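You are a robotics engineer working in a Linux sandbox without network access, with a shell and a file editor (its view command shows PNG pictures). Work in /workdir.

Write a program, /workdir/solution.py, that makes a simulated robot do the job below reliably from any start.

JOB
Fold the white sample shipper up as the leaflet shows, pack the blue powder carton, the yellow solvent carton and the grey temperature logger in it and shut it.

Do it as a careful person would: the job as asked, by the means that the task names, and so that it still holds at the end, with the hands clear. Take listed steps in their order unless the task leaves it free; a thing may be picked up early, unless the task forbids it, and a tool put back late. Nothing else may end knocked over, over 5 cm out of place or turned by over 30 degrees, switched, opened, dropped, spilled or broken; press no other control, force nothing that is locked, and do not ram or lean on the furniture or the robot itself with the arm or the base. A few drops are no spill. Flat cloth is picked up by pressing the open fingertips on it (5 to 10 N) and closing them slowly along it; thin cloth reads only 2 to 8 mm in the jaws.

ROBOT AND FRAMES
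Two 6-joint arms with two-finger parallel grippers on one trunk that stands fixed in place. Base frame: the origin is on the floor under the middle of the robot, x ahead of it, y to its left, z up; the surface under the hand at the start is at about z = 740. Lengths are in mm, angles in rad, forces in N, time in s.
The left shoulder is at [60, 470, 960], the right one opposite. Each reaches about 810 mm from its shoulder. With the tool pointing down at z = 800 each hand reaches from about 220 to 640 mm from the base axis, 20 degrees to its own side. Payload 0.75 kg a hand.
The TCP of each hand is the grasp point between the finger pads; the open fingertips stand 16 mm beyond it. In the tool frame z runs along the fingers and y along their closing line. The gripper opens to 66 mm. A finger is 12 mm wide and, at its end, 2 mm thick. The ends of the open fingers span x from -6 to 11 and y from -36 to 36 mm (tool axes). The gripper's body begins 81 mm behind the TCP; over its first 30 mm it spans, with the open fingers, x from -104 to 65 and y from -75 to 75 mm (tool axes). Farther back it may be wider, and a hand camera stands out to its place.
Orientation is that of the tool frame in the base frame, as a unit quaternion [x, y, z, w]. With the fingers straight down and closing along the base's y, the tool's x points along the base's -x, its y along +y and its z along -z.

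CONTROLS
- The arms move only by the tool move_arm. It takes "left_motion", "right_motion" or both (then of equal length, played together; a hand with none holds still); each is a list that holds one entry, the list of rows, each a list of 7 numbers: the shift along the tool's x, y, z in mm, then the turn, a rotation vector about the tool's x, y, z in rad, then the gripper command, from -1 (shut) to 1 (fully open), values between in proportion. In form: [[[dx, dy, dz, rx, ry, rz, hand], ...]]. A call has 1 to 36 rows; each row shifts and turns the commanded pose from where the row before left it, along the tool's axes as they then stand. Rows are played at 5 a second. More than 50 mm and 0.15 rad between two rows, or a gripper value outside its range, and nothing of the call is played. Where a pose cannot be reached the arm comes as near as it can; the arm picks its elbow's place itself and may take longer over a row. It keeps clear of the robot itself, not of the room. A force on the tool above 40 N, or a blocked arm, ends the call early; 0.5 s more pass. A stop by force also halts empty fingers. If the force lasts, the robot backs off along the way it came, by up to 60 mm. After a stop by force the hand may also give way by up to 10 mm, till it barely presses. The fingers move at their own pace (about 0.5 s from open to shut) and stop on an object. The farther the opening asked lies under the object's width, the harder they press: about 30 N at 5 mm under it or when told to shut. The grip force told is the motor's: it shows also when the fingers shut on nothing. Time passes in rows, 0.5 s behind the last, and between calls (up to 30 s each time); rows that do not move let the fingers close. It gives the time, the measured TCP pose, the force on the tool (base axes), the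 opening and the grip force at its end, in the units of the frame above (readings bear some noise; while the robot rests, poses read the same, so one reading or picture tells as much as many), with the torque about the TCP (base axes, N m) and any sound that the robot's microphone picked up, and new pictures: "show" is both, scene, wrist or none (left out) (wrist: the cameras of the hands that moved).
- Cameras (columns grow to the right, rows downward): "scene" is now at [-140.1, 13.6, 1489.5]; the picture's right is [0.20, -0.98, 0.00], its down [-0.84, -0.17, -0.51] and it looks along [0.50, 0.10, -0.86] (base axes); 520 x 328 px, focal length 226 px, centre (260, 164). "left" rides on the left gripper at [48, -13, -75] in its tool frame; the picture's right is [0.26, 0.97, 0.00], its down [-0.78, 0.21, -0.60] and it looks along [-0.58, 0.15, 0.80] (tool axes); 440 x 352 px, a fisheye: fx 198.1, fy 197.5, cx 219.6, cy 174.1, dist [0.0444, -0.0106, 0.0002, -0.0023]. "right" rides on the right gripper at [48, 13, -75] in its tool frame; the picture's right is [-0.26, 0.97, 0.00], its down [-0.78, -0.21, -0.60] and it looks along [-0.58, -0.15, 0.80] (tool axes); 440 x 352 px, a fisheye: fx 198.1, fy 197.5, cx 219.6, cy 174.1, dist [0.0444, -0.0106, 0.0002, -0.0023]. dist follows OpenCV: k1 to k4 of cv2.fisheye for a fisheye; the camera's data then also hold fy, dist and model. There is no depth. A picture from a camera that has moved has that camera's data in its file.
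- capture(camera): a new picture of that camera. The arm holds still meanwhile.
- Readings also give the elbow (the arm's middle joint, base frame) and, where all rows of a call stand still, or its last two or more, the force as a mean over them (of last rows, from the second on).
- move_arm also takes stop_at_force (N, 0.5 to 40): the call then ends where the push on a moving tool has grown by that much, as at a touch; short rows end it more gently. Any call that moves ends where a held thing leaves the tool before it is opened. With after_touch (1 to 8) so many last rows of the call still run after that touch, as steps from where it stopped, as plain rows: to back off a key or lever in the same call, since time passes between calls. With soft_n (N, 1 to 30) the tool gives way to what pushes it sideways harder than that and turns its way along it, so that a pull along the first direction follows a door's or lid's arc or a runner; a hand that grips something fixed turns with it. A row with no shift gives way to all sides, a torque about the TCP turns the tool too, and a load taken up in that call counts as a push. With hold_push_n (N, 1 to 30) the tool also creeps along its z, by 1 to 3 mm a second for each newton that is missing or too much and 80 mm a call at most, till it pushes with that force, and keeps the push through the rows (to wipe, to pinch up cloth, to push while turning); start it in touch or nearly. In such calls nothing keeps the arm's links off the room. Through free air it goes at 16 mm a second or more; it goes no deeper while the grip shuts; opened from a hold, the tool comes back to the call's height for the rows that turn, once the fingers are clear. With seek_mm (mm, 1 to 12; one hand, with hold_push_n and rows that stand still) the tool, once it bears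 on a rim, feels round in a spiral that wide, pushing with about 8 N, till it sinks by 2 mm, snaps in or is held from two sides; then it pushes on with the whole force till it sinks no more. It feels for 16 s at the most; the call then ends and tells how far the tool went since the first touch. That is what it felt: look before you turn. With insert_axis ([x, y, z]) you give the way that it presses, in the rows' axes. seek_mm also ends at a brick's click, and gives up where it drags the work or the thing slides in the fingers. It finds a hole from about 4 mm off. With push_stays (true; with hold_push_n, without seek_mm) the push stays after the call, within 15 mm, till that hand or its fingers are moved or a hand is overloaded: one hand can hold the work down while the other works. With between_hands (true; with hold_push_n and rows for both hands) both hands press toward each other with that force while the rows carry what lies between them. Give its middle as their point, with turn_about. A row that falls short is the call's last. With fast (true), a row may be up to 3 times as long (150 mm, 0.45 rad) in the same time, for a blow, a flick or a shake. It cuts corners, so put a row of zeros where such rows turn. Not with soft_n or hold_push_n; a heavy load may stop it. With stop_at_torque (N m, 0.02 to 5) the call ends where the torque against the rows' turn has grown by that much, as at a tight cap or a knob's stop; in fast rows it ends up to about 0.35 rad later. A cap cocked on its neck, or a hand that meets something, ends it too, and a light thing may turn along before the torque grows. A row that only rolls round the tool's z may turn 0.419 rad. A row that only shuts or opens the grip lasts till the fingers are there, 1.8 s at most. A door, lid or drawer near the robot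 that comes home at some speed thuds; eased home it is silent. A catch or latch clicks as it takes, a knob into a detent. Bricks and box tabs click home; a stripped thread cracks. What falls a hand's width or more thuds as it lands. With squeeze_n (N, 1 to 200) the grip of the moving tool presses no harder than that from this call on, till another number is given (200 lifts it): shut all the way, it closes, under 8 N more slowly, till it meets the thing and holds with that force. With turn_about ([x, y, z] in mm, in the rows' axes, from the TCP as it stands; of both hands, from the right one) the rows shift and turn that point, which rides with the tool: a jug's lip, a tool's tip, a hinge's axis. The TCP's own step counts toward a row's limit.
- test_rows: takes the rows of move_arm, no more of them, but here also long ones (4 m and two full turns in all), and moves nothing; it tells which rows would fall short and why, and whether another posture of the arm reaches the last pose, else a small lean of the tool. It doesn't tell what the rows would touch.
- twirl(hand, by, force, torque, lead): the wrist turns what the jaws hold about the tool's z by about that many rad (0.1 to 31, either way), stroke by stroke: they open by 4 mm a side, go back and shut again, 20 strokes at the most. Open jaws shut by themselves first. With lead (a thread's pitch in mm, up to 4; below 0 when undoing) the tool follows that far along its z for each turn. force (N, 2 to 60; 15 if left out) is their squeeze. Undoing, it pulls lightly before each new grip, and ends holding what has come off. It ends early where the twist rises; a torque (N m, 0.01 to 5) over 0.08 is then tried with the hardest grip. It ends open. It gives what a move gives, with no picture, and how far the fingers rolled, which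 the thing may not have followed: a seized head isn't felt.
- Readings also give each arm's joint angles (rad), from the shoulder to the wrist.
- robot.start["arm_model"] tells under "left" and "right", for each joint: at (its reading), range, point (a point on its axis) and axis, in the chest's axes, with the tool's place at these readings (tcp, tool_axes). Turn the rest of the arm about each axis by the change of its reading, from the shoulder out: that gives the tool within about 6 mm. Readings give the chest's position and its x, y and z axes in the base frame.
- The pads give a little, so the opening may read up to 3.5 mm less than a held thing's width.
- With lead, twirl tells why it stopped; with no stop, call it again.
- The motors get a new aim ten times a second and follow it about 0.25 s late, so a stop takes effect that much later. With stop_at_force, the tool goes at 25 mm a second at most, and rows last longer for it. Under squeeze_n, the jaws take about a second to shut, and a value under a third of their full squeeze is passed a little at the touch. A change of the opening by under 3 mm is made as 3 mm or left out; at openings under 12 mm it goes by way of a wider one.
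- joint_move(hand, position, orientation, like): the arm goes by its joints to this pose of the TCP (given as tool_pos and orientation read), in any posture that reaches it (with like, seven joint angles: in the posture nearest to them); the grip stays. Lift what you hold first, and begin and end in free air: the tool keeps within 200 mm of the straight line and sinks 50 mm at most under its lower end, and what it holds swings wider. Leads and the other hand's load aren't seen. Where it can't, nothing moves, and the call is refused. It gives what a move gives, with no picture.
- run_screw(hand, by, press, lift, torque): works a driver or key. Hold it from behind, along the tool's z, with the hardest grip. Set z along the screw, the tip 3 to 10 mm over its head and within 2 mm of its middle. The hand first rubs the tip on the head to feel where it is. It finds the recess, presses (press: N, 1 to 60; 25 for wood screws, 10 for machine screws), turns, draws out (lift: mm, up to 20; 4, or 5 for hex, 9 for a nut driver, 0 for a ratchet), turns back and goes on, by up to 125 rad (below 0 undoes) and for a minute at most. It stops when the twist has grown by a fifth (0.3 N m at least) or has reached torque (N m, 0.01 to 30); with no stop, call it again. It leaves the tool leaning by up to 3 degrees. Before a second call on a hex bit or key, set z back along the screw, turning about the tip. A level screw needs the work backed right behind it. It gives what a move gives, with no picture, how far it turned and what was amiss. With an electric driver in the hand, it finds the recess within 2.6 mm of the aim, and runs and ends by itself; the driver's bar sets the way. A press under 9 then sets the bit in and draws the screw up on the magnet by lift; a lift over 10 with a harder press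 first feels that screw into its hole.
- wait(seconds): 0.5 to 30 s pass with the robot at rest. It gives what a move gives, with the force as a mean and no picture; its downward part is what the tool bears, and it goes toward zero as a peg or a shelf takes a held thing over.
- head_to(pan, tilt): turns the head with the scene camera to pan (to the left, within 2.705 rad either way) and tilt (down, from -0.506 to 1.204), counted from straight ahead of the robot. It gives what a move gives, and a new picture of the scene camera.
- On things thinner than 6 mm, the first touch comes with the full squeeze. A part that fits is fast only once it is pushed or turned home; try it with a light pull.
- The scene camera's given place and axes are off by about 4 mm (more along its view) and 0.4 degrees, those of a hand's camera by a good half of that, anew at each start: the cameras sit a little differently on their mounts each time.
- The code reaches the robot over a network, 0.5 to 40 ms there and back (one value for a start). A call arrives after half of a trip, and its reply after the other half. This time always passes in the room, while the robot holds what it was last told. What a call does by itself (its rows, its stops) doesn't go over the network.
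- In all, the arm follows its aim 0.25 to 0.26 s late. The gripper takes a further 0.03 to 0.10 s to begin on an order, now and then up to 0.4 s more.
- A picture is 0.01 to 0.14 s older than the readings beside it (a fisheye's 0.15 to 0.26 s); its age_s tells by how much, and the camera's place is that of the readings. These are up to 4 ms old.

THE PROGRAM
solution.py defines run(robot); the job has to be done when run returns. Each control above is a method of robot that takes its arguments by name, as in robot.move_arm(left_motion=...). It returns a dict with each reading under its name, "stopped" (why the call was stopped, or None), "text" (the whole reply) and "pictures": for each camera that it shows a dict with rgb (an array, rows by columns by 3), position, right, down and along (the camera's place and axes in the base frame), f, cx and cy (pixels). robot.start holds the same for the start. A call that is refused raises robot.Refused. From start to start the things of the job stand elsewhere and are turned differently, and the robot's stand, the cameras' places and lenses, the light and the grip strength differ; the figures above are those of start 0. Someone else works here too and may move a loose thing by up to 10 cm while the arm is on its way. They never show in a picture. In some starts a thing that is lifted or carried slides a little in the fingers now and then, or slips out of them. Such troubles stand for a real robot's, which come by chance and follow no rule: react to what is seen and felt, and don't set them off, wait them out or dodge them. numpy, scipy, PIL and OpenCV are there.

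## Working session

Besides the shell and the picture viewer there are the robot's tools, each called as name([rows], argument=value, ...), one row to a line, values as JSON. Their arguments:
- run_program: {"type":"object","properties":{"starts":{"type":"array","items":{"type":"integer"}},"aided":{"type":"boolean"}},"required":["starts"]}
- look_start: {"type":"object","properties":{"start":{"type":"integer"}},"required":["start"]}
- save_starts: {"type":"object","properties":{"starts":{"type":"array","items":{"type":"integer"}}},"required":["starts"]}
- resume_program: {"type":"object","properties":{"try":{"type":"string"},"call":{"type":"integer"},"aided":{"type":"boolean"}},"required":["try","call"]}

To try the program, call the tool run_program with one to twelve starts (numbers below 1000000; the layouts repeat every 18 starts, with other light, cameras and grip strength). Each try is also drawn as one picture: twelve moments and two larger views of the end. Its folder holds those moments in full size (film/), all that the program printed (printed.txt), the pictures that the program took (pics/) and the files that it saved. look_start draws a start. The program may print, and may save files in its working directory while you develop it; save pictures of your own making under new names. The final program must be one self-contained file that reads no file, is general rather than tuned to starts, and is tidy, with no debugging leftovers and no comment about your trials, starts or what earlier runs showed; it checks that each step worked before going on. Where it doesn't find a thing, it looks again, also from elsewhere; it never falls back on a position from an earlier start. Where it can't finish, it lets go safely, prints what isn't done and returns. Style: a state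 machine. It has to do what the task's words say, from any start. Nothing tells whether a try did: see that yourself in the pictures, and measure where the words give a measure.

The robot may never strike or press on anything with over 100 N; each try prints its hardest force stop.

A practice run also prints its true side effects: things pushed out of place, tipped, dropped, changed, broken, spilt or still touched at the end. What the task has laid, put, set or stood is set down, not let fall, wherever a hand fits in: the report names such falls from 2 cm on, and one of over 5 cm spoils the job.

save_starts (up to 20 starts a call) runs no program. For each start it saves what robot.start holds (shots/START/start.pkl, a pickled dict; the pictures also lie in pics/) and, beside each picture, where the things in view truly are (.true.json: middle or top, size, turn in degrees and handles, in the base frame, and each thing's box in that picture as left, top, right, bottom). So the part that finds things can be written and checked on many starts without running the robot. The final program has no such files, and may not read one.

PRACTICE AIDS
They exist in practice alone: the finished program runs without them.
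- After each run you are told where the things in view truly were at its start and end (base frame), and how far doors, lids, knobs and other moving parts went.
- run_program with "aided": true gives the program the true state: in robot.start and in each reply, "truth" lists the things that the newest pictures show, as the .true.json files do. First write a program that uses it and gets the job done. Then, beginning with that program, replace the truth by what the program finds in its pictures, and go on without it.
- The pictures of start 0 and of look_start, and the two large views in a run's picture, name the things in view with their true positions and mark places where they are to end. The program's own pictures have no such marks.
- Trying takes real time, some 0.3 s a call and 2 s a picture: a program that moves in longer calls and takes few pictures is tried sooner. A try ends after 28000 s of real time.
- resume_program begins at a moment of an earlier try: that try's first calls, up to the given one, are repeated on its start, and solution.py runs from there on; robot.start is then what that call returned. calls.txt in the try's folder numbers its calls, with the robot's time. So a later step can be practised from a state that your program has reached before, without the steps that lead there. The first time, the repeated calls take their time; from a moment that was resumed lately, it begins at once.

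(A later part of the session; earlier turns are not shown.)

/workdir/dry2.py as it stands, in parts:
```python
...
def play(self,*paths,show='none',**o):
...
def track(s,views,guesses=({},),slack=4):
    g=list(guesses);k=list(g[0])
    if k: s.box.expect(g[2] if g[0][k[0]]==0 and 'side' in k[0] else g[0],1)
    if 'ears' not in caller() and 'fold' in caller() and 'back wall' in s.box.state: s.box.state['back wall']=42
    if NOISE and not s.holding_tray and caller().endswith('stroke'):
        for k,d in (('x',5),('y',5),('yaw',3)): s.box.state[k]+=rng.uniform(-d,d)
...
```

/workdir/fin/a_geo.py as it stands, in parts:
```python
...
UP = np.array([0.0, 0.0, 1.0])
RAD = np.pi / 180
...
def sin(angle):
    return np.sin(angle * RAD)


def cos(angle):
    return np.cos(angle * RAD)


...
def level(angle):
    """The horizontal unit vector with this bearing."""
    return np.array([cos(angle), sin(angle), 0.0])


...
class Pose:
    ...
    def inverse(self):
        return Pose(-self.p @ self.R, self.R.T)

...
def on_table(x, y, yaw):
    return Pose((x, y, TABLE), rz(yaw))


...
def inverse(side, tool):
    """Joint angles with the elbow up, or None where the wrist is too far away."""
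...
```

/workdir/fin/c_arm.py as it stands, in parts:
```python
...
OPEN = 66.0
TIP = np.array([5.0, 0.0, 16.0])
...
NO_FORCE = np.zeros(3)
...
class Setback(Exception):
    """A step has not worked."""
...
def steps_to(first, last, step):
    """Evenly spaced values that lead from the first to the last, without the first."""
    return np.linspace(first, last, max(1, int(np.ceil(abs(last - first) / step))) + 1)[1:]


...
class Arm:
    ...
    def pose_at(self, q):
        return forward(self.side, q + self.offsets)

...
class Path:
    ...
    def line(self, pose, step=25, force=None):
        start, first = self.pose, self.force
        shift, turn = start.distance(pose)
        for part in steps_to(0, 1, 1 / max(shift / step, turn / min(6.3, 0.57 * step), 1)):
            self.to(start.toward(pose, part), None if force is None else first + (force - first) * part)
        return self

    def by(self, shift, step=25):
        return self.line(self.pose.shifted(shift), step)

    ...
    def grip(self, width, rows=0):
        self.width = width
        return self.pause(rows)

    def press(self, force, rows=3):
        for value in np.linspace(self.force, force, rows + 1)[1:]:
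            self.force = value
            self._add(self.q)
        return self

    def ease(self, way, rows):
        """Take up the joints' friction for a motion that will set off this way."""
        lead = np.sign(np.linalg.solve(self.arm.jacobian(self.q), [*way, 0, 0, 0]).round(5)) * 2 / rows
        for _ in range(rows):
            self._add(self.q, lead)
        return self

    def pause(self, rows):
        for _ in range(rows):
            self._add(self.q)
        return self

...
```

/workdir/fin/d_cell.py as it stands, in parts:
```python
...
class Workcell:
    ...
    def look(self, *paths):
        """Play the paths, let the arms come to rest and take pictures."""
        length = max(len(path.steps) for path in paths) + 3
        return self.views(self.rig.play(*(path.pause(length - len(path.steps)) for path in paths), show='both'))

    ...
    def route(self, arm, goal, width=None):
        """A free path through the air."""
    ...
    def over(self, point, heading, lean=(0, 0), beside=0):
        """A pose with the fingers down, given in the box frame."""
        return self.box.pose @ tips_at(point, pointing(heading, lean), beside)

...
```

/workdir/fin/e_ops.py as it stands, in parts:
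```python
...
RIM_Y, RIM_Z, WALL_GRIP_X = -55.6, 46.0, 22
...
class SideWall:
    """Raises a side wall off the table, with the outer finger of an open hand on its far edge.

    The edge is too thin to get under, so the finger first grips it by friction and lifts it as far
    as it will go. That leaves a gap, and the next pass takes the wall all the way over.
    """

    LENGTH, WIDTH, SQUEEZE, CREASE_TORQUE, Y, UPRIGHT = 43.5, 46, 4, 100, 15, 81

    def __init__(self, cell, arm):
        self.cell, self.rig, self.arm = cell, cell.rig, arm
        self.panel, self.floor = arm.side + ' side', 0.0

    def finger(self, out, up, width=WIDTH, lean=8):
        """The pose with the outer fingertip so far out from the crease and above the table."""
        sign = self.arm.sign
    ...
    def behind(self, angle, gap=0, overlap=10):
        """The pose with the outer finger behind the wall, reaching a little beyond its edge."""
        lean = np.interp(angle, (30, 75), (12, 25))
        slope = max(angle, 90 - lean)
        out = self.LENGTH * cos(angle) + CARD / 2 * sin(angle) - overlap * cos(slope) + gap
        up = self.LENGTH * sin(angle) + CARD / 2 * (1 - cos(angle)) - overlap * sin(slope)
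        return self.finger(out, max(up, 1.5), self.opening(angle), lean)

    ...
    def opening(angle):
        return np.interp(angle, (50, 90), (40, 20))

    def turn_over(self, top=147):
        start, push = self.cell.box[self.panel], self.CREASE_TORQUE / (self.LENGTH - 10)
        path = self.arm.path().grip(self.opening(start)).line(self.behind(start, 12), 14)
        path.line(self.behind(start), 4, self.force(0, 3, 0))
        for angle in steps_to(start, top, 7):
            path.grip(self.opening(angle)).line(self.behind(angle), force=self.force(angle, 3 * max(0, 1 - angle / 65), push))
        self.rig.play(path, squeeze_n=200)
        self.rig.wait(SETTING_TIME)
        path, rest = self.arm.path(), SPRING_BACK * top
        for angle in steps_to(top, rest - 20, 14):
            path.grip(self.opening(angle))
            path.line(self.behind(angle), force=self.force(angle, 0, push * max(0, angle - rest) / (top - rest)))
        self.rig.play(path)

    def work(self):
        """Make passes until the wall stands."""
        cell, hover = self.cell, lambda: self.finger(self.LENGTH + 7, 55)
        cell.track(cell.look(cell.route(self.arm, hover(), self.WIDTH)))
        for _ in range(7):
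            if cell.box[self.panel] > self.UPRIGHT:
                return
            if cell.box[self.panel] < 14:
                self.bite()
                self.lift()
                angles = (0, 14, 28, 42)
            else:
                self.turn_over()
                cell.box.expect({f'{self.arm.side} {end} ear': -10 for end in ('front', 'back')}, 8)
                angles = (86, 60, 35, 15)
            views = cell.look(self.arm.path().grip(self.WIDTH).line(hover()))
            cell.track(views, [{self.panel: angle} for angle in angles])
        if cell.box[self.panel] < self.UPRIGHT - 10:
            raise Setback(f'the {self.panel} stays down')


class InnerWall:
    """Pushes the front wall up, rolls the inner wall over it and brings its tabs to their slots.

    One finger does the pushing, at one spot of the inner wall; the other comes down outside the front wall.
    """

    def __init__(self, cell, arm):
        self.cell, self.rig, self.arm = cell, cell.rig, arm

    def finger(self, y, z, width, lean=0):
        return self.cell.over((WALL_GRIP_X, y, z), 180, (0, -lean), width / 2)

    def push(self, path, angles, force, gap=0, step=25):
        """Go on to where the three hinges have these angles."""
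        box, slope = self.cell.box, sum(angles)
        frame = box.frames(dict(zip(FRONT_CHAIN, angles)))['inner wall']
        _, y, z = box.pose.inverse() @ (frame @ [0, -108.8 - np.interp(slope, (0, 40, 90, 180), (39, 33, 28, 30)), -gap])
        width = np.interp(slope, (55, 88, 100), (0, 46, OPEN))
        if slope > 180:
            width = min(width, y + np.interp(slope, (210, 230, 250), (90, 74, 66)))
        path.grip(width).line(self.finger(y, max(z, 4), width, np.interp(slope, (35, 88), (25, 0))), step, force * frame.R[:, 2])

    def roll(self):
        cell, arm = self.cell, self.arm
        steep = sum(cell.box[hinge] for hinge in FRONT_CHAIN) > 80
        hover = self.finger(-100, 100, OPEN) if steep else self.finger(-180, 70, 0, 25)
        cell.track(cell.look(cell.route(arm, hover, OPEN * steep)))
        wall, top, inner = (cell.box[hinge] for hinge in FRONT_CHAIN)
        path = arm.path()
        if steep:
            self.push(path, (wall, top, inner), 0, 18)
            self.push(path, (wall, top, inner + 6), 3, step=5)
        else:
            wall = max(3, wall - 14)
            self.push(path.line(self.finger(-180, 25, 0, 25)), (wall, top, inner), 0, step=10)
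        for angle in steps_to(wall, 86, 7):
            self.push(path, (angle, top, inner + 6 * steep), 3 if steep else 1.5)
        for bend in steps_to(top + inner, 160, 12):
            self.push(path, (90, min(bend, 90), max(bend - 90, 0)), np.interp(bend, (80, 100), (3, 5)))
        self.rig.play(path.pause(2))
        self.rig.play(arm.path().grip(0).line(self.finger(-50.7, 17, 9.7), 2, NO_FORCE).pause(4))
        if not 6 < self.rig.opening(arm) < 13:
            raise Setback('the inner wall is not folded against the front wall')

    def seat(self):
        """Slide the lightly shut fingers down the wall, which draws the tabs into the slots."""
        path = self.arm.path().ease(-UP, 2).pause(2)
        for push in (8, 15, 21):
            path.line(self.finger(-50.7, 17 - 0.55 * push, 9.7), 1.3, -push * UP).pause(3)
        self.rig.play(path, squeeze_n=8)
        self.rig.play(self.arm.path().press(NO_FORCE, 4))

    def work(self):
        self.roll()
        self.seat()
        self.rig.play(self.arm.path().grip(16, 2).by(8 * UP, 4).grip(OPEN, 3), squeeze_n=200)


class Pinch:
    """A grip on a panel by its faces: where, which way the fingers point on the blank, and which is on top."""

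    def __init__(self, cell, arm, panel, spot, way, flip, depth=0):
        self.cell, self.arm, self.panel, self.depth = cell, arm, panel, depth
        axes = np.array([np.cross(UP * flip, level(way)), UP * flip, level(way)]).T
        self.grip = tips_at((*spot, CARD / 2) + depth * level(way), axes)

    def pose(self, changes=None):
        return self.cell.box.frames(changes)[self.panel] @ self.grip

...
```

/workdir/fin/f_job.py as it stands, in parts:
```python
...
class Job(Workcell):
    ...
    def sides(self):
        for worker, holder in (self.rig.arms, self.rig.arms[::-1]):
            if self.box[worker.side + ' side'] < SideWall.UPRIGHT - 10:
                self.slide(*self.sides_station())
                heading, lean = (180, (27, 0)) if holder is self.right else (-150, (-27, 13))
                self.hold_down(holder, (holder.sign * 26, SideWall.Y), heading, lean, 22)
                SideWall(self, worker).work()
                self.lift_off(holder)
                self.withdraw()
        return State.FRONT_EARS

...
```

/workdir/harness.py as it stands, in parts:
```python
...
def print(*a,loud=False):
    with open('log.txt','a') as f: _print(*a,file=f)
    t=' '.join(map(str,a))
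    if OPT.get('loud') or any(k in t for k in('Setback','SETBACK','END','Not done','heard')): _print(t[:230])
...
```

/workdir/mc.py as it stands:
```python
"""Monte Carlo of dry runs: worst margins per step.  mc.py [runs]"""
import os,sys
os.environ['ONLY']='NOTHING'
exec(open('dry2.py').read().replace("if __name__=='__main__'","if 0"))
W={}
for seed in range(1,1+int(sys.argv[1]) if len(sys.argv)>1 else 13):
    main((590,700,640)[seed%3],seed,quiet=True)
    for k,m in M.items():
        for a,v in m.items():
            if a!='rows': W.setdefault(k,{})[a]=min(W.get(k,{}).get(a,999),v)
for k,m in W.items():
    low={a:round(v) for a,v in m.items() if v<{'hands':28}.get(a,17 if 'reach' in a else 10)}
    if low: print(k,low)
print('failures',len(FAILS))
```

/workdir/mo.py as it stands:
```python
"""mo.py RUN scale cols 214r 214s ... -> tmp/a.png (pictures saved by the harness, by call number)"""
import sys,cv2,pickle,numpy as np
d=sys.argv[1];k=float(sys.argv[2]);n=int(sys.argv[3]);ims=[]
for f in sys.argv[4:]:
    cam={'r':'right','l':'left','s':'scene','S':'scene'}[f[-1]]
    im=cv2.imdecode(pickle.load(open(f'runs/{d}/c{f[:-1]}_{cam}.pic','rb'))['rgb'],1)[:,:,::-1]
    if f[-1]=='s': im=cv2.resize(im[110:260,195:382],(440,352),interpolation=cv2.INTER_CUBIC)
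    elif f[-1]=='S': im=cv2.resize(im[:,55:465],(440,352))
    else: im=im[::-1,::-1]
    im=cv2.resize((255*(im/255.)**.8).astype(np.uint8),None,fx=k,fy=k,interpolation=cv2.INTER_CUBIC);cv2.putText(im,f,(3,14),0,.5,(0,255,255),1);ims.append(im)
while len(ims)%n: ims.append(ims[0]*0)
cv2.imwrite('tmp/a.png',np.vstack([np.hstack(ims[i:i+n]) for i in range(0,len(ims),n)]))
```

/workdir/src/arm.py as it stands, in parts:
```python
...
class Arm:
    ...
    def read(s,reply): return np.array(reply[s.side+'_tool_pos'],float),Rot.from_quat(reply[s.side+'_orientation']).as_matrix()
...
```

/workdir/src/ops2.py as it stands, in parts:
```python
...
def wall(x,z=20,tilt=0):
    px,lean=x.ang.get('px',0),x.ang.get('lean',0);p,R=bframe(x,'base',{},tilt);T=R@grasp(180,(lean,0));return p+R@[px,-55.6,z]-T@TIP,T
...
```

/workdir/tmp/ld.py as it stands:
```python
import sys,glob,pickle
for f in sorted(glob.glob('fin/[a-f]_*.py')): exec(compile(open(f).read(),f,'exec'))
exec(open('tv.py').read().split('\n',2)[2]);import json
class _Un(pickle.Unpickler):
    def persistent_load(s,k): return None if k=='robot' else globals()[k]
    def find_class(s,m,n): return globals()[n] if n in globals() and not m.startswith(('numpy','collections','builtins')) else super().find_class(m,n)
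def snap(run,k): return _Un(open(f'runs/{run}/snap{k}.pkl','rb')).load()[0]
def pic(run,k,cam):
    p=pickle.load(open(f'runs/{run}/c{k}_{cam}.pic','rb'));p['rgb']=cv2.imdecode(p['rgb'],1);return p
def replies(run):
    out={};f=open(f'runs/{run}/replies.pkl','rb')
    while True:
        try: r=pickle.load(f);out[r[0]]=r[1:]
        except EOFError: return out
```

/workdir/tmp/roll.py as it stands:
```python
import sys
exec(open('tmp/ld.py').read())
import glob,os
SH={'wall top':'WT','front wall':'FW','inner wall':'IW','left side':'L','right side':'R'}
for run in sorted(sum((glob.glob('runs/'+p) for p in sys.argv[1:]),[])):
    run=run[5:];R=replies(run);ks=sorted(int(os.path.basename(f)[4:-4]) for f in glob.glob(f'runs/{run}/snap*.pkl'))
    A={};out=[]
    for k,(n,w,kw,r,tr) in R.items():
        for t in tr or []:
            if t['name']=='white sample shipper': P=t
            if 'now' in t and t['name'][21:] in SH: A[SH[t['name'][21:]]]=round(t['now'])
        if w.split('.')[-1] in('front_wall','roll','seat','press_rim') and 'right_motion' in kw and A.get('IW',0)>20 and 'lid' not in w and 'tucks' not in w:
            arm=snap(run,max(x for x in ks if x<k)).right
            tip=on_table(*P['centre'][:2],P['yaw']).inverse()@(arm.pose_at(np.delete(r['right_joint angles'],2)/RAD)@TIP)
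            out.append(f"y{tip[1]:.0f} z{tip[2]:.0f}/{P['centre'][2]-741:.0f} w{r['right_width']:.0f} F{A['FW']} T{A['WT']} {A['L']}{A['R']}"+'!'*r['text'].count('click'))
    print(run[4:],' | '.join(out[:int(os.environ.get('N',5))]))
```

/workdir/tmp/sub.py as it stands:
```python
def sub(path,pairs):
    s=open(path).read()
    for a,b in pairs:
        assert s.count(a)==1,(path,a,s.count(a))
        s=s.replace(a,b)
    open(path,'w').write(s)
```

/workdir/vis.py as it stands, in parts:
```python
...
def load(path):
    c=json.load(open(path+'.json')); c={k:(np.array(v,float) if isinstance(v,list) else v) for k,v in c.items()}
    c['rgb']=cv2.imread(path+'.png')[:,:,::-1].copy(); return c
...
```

```bash
cd /workdir && ls runs/050_start17 | grep -v -E "pic$|pkl$"; python3 mo.py 051_start17 1.0 3 167r 168r 169r 167l 168l 169l
```

```text
calls.txt
film
film.png
log.txt
pics
printed.txt
solution.py
  File "/workdir/mo.py", line 6, in <module>
    im=cv2.imdecode(pickle.load(open(f'runs/{d}/c{f[:-1]}_{cam}.pic','rb'))['rgb'],1)[:,:,::-1]
                                ~~~~^^^^^^^^^^^^^^^^^^^^^^^^^^^^^^^^^^^^^^
FileNotFoundError: [Errno 2] No such file or directory: 'runs/051_start17/c167_left.pic'
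```

View /workdir/tmp/a.png

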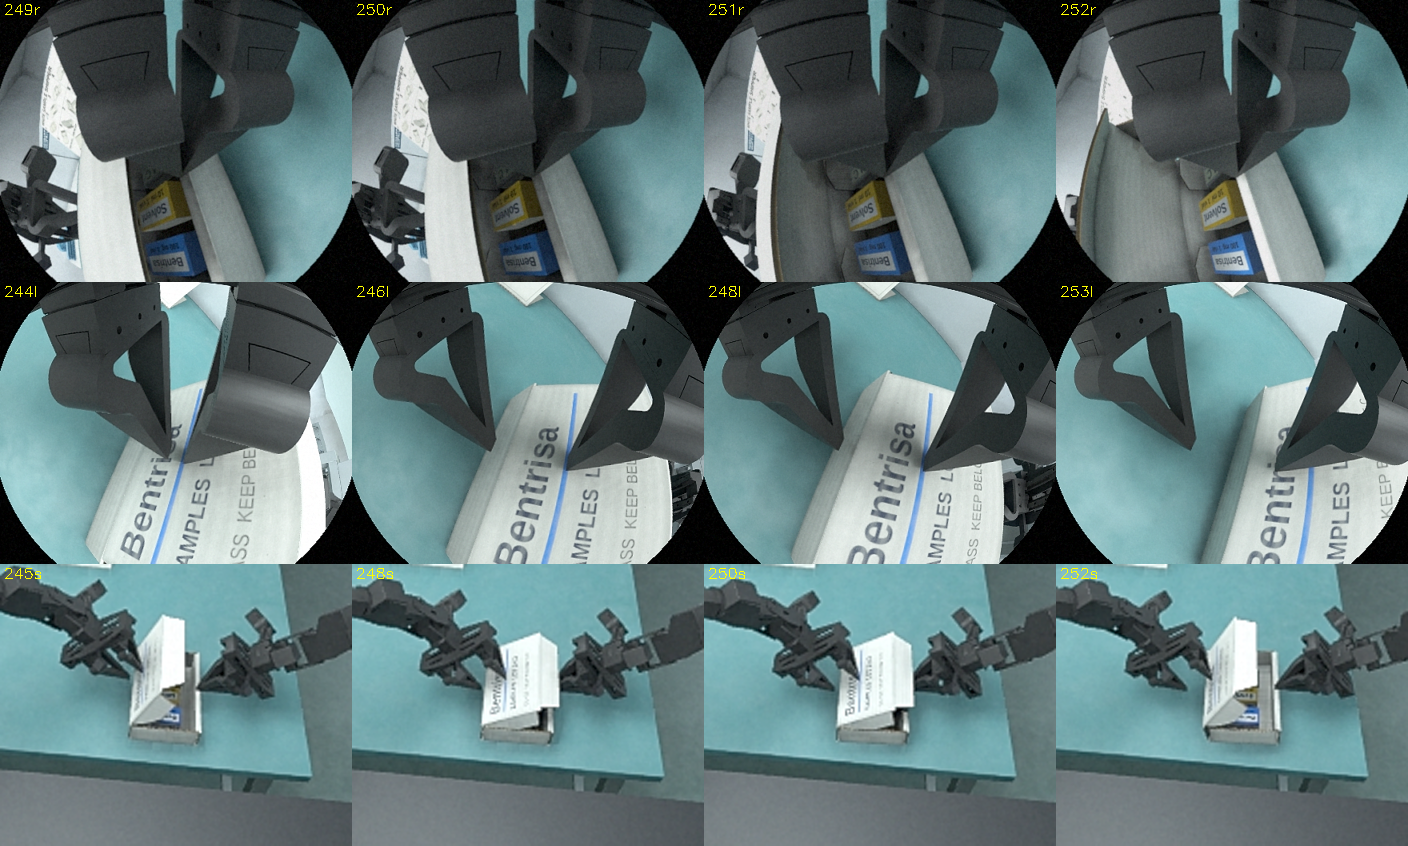

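```bash
cd /workdir && python3 mo.py 051_start17 1.0 3 167r 168r 169r 195r 196r 198r; grep -n "class InnerWall" -A62 runs/050_start17/solution.py | head -90; grep -n "def roll" -A40 runs/050_start17/solution.py | head -70
```

```text
(no output)
```

View /workdir/tmp/a.png

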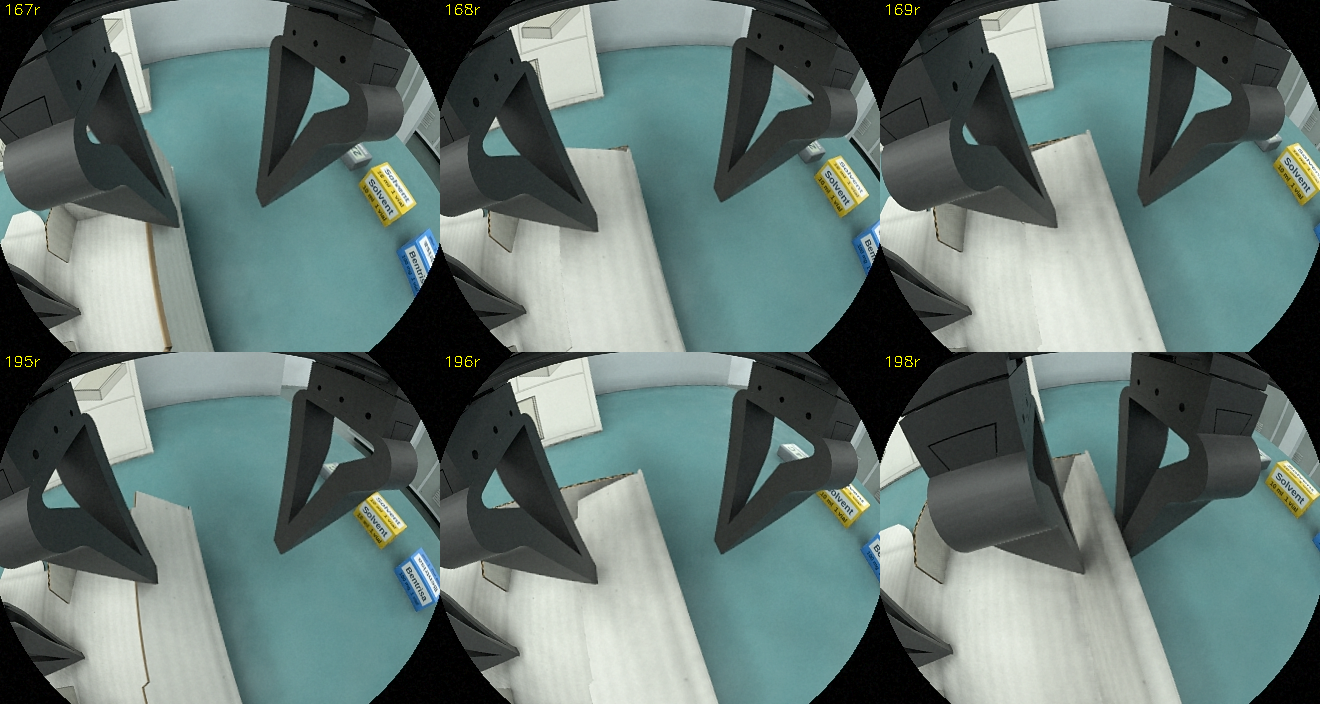

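```bash
cd /workdir && wc -l runs/050_start17/solution.py; grep -n "def \(roll\|seat\|front_wall\|inner\)" runs/050_start17/solution.py; awk '/def rock/,/def press_rim/' runs/050_start17/solution.py | sed -n 18,80p; python3 tmp/roll.py '050*'; python3 tmp/roll.py '047*'
```

```text
2053 runs/050_start17/solution.py
1660:    def front_wall(self):
        self.box.loosen(['left side'], 6)
        self.track(pinch.release(), [{'front wall': angle} for angle in (22, 10, 0)])

    def front_wall(self):
        """Push the front wall up, roll the inner wall over it and bring its tabs to their slots."""
        if self.rig.clicks or self.box['front wall'] > 72:
            self.box.expect(ROLLED, 3)
            return State.LOCK
        self.slide(*FRONT_WALL_STATION, slack=1 if self.box['front wall'] < 12 else 3)
        if self.box['front wall'] < 12:
            self.rock()
        if self.box['front wall'] < 12:
            raise Setback('the front wall stays down')
        self.hold_down(self.left, (-10, 47), 180, (-22, 37))
        arm, in_box = self.right, self.box.pose.R
        finger = lambda y, z, width, lean=0: self.over((WALL_GRIP_X, y, z), 180, (0, -lean), width / 2)
        under = lambda angle, width, lean: finger(-63 - np.interp(angle, (0, 40), (86, 79)) * cos(angle),
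                                                  1 + np.interp(angle, (0, 40), (86, 79)) * sin(angle), width, lean)
        start = max(3, min(self.box['front wall'], 50) - 14)
        self.track(self.look(self.route(arm, finger(-180, 70, 0, 25), 0)))
        path = arm.path().line(finger(-180, 25, 0, 25)).line(under(start, 0, 25), 10)
        for angle in steps_to(start, 88, 7):
            width, lean = np.interp(angle, (55, 88), (0, 46)), np.interp(angle, (35, 88), (25, 0))
            path.grip(width).line(under(angle, width, lean), force=in_box @ [0, 1.5 * sin(angle), 1.5 * cos(angle)])
        path.grip(OPEN)
        for angle in range(0, 91, 15):
            y, z = -60 + angle / 45 + 35 * sin(angle) - 1.5 * cos(angle), 44.4 + 35 * cos(angle) + 1.5 * sin(angle)
            path.line(finger(y, z, OPEN), force=in_box @ [0, 3 * cos(angle), -3 * sin(angle)])
        for angle in range(10, 51, 10):
            y, z = -52.5 + 36 * cos(angle) + 1.5 * sin(angle), 44.4 - 36 * sin(angle) + 1.5 * cos(angle)
            width = min(OPEN, y - np.interp(angle, (0, 30, 50), (-88, -90, -74)))
            path.grip(width).line(finger(y, z, width), force=in_box @ [0, -5 * sin(angle), -5 * cos(angle)])
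        self.rig.play(path.grip(38).line(finger(-28, 10, 38), 3, in_box @ [0, -2, -4]).pause(2))
        path = arm.path().grip(30).line(finger(-32, 12, 30), force=NO_FORCE)
        self.rig.play(path.grip(0).line(finger(-50.7, 14, 9.7), 2).pause(4))
        if not 6 < self.rig.opening(arm) < 13:
            raise Setback('the inner wall is not folded against the front wall')
        path = arm.path().ease(-UP, 2).pause(2)
        for push in (8, 15, 21):
            path.line(finger(-50.7, 14 - push / 2.5, 9.7), 1, -push * UP).pause(3)
        self.rig.play(path, squeeze_n=8)
        self.rig.play(arm.path().press(NO_FORCE, 4))
        self.rig.play(arm.path().grip(16, 2).by(8 * UP, 4).grip(OPEN, 3), squeeze_n=200)
        self.lift_off(arm, self.left)
        self.box.expect(ROLLED, 3)
        self.withdraw()
        return State.LOCK

    def press_rim(self, x):
start12 
start16 
start17 y-47 z5/0 w39 F88 T60 8787 | y-54 z7/2 w8 F90 T61 8888 | y-54 z3/0 w9 F90 T61 8888 | y-54 z2/0 w9 F90 T61 8888 | y-53 z13/0 w66 F52 T33 8483
start20 
start23 
start24 
start25 
start27 
start29 y-50 z12/0 w38 F90 T98 9091 | y-55 z14/0 w8 F90 T71 8888 | y-56 z3/0 w9 F90 T81 8989!! | y-55 z3/0 w9 F90 T81 8989 | y-57 z16/0 w66 F89 T80 8989
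start32 
start10 y-48 z12/0 w38 F88 T98 9090 | y-55 z13/1 w8 F90 T72 8888 | y-53 z3/0 w9 F90 T81 8989!! | y-53 z3/0 w9 F90 T81 8989 | y-55 z12/0 w66 F89 T80 8989
start12 y-46 z12/0 w38 F91 T98 9191 | y-51 z14/0 w8 F90 T73 8888 | y-53 z4/0 w9 F90 T81 8989!! | y-53 z3/0 w9 F90 T81 8989 | y-55 z17/0 w66 F89 T80 8989
start13 y-45 z13/0 w38 F90 T98 9191 | y-53 z17/2 w8 F90 T71 8988 | y-54 z4/0 w9 F90 T81 8989!! | y-55 z3/0 w9 F90 T81 8989 | y-55 z14/0 w66 F89 T80 8989
start3 y-50 z11/0 w38 F88 T88 8989 | y-56 z14/3 w8 F90 T71 8988 | y-57 z3/0 w9 F90 T78 8988 | y-57 z3/1 w9 F90 T78 8988 | y-58 z15/0 w66 F90 T77 8988
start4 y-51 z10/0 w39 F88 T97 9090 | y-59 z12/1 w8 F90 T72 8888 | y-60 z3/0 w9 F90 T80 8989!! | y-59 z3/0 w9 F90 T80 8989 | y-59 z14/0 w66 F89 T80 8989
start8 y-49 z10/0 w38 F88 T90 8989 | y-54 z12/1 w8 F90 T70 8888 | y-55 z3/0 w9 F90 T74 8888 | y-55 z3/0 w9 F90 T74 8888 | y-54 z15/0 w66 F90 T74 8888
```

```bash
cd /workdir && cat tmp/ld.py | head -30; cat > tmp/sides.py <<'EOF'
import glob,pickle,sys
for d in sorted(glob.glob('runs/'+sys.argv[1])):
    try: f=open(d+'/replies.pkl','rb')
    except: continue
    T={};out=[];lastw=''
    while 1:
        try: c,name,w,kw,r,t=pickle.load(f)
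        except EOFError: break
        for x in t or []: T[x['name']]=x
        g=lambda n:T.get('white sample shipper '+n,{}).get('now',0)
        if 'turn_over' in lastw and 'turn_over' not in w: out.append(f"[{g('left side'):.0f} {g('right side'):.0f}]")
        if 'rock' in lastw and 'rock' not in w: out.append(f"rock {g('left side'):.1f} {g('right side'):.1f} ears {g('left front ear'):.0f} {g('right front ear'):.0f}")
        lastw=w
    print(d[5:],*out)
EOF
python3 tmp/sides.py '04[4-9]*'; python3 tmp/sides.py '050*'
```

```text
import sys,glob,pickle
for f in sorted(glob.glob('fin/[a-f]_*.py')): exec(compile(open(f).read(),f,'exec'))
exec(open('tv.py').read().split('\n',2)[2]);import json
class _Un(pickle.Unpickler):
    def persistent_load(s,k): return None if k=='robot' else globals()[k]
    def find_class(s,m,n): return globals()[n] if n in globals() and not m.startswith(('numpy','collections','builtins')) else super().find_class(m,n)
def snap(run,k): return _Un(open(f'runs/{run}/snap{k}.pkl','rb')).load()[0]
def pic(run,k,cam):
    p=pickle.load(open(f'runs/{run}/c{k}_{cam}.pic','rb'));p['rgb']=cv2.imdecode(p['rgb'],1);return p
def replies(run):
    out={};f=open(f'runs/{run}/replies.pkl','rb')
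    while True:
        try: r=pickle.load(f);out[r[0]]=r[1:]
        except EOFError: return out
044_start1
044_start12 [87 0]
044_start13 [87 0] [78 83] rock 87.3 83.3 ears 87 88
044_start16 [86 0] [86 82] rock 86.7 81.8 ears 87 87
045_start1 [87 0] [87 83] rock 87.4 83.2 ears 87 87
045_start10 [86 0] [85 83] rock 86.1 82.9 ears 87 87
045_start11 [87 1] [87 83] rock 87.2 83.1 ears 86 87
045_start12 [85 0] [84 82] rock 85.2 82.4 ears 87 87
045_start3
045_start4 [87 1] [86 83] rock 87.2 83.2 ears 86 87
047_start10 [85 0] [85 82] rock 85.5 82.6 ears 86 86
047_start12 [86 1] [86 82] rock 86.8 82.4 ears 87 86
047_start13 [86 0] [75 83] rock 86.5 83.2 ears 87 87
047_start3 [86 0] [86 82] rock 86.7 82.6 ears 86 87
047_start4 [86 0] [86 84] rock 86.6 84.0 ears 88 87
047_start8 [86 0] [86 82] rock 87.0 82.8 ears 87 87
048_start3
049_start3
050_start12
050_start16
050_start17 [84 0] [84 82] rock 84.4 82.8 ears 86 87
050_start20
050_start23
050_start24
050_start25
050_start27
050_start29 [86 0] [86 83] rock 87.0 83.2 ears 86 88
050_start32
```

```bash
cd /workdir && cat tmp/rp.py; grep -E "^(5[5-9]|6[0-9]|7[0-9]|8[0-3]) " runs/050_start17/log.txt | cut -c1-150
```

```text
import sys
exec(open('tmp/ld.py').read())
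np.set_printoptions(precision=0,suppress=True,linewidth=200)
run,a,b=sys.argv[1],int(sys.argv[2]),int(sys.argv[3])
R=replies(run);job=snap(run,a)
SH={'back wall':'BW','wall top':'WT','front wall':'FW','inner wall':'IW','left side':'LS','right side':'RS','left front ear':'LFE','right front ear':'RFE'} if len(sys.argv)>4 else {'back wall':'BW','lid':'LID','lid flap':'FL','wall top':'WT','front wall':'FW','left lid wing':'LW','right lid wing':'RW'}
for k in range(a+1,b+1):
    name,w,kw,r,tr=R[k]
    s=''
    for t in tr or []:
        if t['name']=='white sample shipper': s+=f" at {np.array(t['centre'])} {t['yaw']:.0f} tilt{t['tilt']}"
        if 'now' in t and t['name'][21:] in SH: s+=f" {SH[t['name'][21:]]}{t['now']:.0f}"
    o=''
    for arm in job.rig.arms:
        if arm.side+'_motion' in kw:
            q=np.delete(r[arm.side+'_joint angles'],2)/RAD
            o+=f" {arm.side[0]}{len(kw[arm.side+'_motion'][0])} {job.box.pose.inverse()@(arm.pose_at(q)@TIP)} F{np.array(r[arm.side+'_contact_force'])} w{r[arm.side+'_width']}"
    print(k,w,o,*sorted(s.split(' at ')[-1].split()) if 0 else (s,))
55 place.calibrate 178-0 at 327 4 -56 err 3 -1 1 
55 cal 1761-0 at 327 4 -56 err 3 2 0  [-0.  -0.1  0.  -0.3 -0.4 -1.3] [-0.1  0.1 -0.9  1.1 -0.1  1.3]
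56 sides.hold_down 224-0 at 327 4 -56 err 4 1 1 
58 sides.work 177-0 at 328 5 -55 err 3 1 -0 
59 bite.feel left miss -0.1
63 sides.work 116-43 173-0 173-0 175-0 at 330 4 -55 err 2 1 -0 LS35(-0)
67 sides.work 147-0 119-58 121-66 121-58 at 330 4 -55 err 3 2 -0 LS84(-1) LFE-5(-5) LBE-5(-0)
70 sides.hold_down 197-0 at 330 4 -55 err 2 2 -0 LFE-5(-5)
72 sides.work 190-0 at 331 3 -55 err 3 3 -0 LFE-5(-5)
73 bite.feel right miss -1.6
77 sides.work 181-0 181-0 182-0 181-0 at 331 4 -55 err 2 3 -0 RS28(-1) LFE-5(-5)
81 sides.work 182-0 162-0 111-77 111-78 at 331 4 -55 err 3 2 0 RS82(-0) LFE-5(-5)
```

```bash
cd /workdir && cat > tmp/over.py <<'EOF'
import sys
exec(open('tmp/ld.py').read())
np.set_printoptions(precision=1,suppress=True,linewidth=200)
for d in sorted(glob.glob('runs/'+sys.argv[1])):
    run=d[5:];R=replies(run);snaps=sorted(int(s.split('snap')[1][:-4]) for s in glob.glob(d+'/snap*'))
    for k,(name,w,kw,r,tr) in R.items():
        if name=='wait' and 'turn_over' in w:
            job=snap(run,min([s for s in snaps if s>k],default=snaps[-1]));side=[a[:-7] for a in R[k-1][2] if a.endswith('_motion')][0];arm=getattr(job.rig,side)
            t=[x for j in range(k,k+4) for x in R[j][4] or []];b=[x for x in t if x['name']=='white sample shipper'][0]
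            box=on_table(*b['centre'][:2],b['yaw']);rest=[x for x in t if x['name'].endswith(side+' side')][0]['now']
            q=np.delete(r[side+'_joint angles'],2)/RAD
            p=box.inverse()@(arm.pose_at(q)@(TIP+[0,-arm.sign*r[side+'_width']/2,0]))
            out,up=abs(p[0])-86.5,p[2]
            print(run,side,p,'angle %.0f r %.0f'%(np.degrees(np.arctan2(up-1.45,out)),np.hypot(out,up)),'F',box.R.T@r[side+'_contact_force'],'rest %.1f'%rest)
EOF
python3 tmp/over.py '047*';python3 tmp/over.py '050*'
```

```text
047_start10 left [-59.9  18.9  21.6] angle 143 r 34 F [-11.9   0.7   8.2] rest 144.2
047_start10 right [62.  20.6 23.6] angle 138 r 34 F [  5.  -12.5   8.9] rest 139.7
047_start12 left [-63.7  16.7  20.5] angle 140 r 31 F [-12.8   1.    8.4] rest 146.2
047_start12 right [60.4 17.9 24.2] angle 139 r 36 F [ 3.9 -5.3  8.4] rest 139.4
047_start13 left [-60.9  18.4  21.1] angle 142 r 33 F [-12.2   0.2   8.8] rest 145.7
047_start13 right [60.9 20.8 24.1] angle 138 r 35 F [ 3.9 -6.7  8.6] rest 140.7
047_start3 left [-60.4  13.5  21.1] angle 143 r 34 F [-12.    0.9   9.6] rest 146.1
047_start3 right [62.6 13.2 23. ] angle 138 r 33 F [ 4.8 -7.4  7.6] rest 139.8
047_start4 left [-55.8  15.   21.3] angle 147 r 37 F [-12.9  -0.6   8.9] rest 145.9
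047_start4 right [65.6 15.6 22.2] angle 135 r 30 F [ 7.2 -5.7  8. ] rest 142.1
047_start8 left [-62.   17.2  20.3] angle 142 r 32 F [-14.4   0.3   9.4] rest 146.6
047_start8 right [60.  15.9 23.5] angle 140 r 35 F [ 4.2 -8.4  9.7] rest 140.0
050_start17 left [-58.3  18.4  23.9] angle 142 r 37 F [-9.7 -0.6  9.4] rest 142.3
050_start17 right [63.  20.9 23.3] angle 137 r 33 F [ 5.5 -6.9  7.5] rest 140.2
050_start29 left [-57.1  17.4  20.5] angle 147 r 36 F [-13.4  -1.1   9.8] rest 146.6
050_start29 right [62.7 19.2 23.4] angle 137 r 33 F [  5.6 -10.3   8.3] rest 140.7
```

```bash
cd /workdir && cat > tmp/ed.py <<'EOF'
exec(open('tmp/sub.py').read())
s=open('fin/e_ops.py').read()
a=s.index('class InnerWall:');b=s.index('class Pinch:')
s=s[:a]+'''class InnerWall:
    """Pushes the front wall up, rolls the inner wall over it and brings its tabs to their slots.

    One finger does the pushing; the other comes down outside the front wall.
    """

    def __init__(self, cell, arm):
        self.cell, self.rig, self.arm = cell, cell.rig, arm

    def finger(self, y, z, width, lean=0):
        """The pose with the inner fingertip at a point of the box's cross section."""
        return self.cell.over((WALL_GRIP_X, y, z), 180, (0, -lean), width / 2)

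    def force(self, inward, up):
        return self.cell.box.pose.R @ [0, inward, up]

    def stand_up(self):
        """A path that gets under the three panels and stands them upright."""
        def under(angle, width, lean):
            reach = np.interp(angle, (0, 40), (86, 79))
            return self.finger(-63 - reach * cos(angle), 1 + reach * sin(angle), width, lean)

        cell = self.cell
        cell.track(cell.look(cell.route(self.arm, self.finger(-180, 70, 0, 25), 0)))
        start = max(3, min(cell.box['front wall'], 50) - 14)
        path = self.arm.path().line(self.finger(-180, 25, 0, 25)).line(under(start, 0, 25), 10)
        for angle in steps_to(start, 88, 7):
            width, lean = np.interp(angle, (55, 88), (0, 46)), np.interp(angle, (35, 88), (25, 0))
            path.grip(width).line(under(angle, width, lean), force=1.5 * self.force(sin(angle), cos(angle)))
        return path.grip(OPEN)

    def lay_over(self, path):
        """Go on with a path till the inner wall lies level."""
        for angle in range(0, 91, 15):
            y, z = -60 + angle / 45 + 35 * sin(angle) - 1.5 * cos(angle), 44.4 + 35 * cos(angle) + 1.5 * sin(angle)
            path.line(self.finger(y, z, OPEN), force=3 * self.force(cos(angle), -sin(angle)))
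        return path

    def turn_in(self, path):
        """Go on with a path till the inner wall hangs in the tray, and squeeze it against the front wall."""
        for angle in range(10, 51, 10):
            y, z = -52.5 + 36 * cos(angle) + 1.5 * sin(angle), 44.4 - 36 * sin(angle) + 1.5 * cos(angle)
            width = min(OPEN, y + np.interp(angle, (0, 30, 50), (88, 90, 74)))
            path.grip(width).line(self.finger(y, z, width), force=-5 * self.force(sin(angle), cos(angle)))
        self.rig.play(path.grip(38).line(self.finger(-28, 10, 38), 3, self.force(-2, -4)).pause(2))
        path = self.arm.path().grip(30).line(self.finger(-32, 12, 30), force=NO_FORCE)
        self.rig.play(path.grip(0).line(self.finger(-50.7, 15, 9.7), 2).pause(4))
        if not 6 < self.rig.opening(self.arm) < 13:
            raise Setback('the inner wall is not folded against the front wall')

    def seat(self):
        """Slide the lightly shut fingers down the wall, which draws the tabs into the slots."""
        path = self.arm.path().ease(-UP, 2).pause(2)
        for push in (8, 15, 21):
            path.line(self.finger(-50.7, 15 - 0.45 * push, 9.7), 1.1, -push * UP).pause(3)
        self.rig.play(path, squeeze_n=8)
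        self.rig.play(self.arm.path().press(NO_FORCE, 4))

    def work(self):
        self.turn_in(self.lay_over(self.stand_up()))
        self.seat()
        self.rig.play(self.arm.path().grip(16, 2).by(8 * UP, 4).grip(OPEN, 3), squeeze_n=200)


'''+s[b:]
open('fin/e_ops.py','w').write(s)
sub('fin/e_ops.py',[
("43.5, 46, 4, 100, 15, 81","43.5, 46, 4, 100, 15, 87"),
("""    def turn_over(self, top=147):
        start, push = self.cell.box[self.panel], self.CREASE_TORQUE / (self.LENGTH - 10)
""","""    def push(self, angle):
        \"\"\"The force that holds the wall at an angle; far over, its ears bear on the blank and add to it.\"\"\"
        return self.CREASE_TORQUE / (self.LENGTH - 10) + np.interp(angle, (128, 147), (0, 4.5))

    def turn_over(self, top):
        start = self.cell.box[self.panel]
"""),
("""            path.grip(self.opening(angle)).line(self.behind(angle), force=self.force(angle, 3 * max(0, 1 - angle / 65), push))
""","""            path.grip(self.opening(angle))
            path.line(self.behind(angle), force=self.force(angle, 3 * max(0, 1 - angle / 65), self.push(angle)))
"""),
("""force=self.force(angle, 0, push * max(0, angle - rest) / (top - rest)))""","""force=self.force(angle, 0, np.interp(angle, (rest, top), (0, self.push(angle)))))"""),
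("""        for _ in range(7):
            if cell.box[self.panel] > self.UPRIGHT:
""","""        for attempt in range(7):
            if cell.box[self.panel] > self.UPRIGHT - attempt:
"""),
("self.turn_over()\n","self.turn_over(152 if cell.box[self.panel] > 75 else 148)\n"),
("self.UPRIGHT - 10","self.UPRIGHT - 12"),
])
sub('fin/f_job.py',[("SideWall.UPRIGHT - 10","SideWall.UPRIGHT - 12")])
EOF
python3 tmp/ed.py && python3 mc.py 6; ./b.sh "resume='050_start17/snap55', stop='LID', setbacks=1"
```

```text
front_wall.work.seat {'rfing': 7}
lid.fold {'lbox': 9}
shut.tuck_in {'lbox': -11}
shut.lift_off {'lbox': -10}
failures 0
2108 solution.py
```

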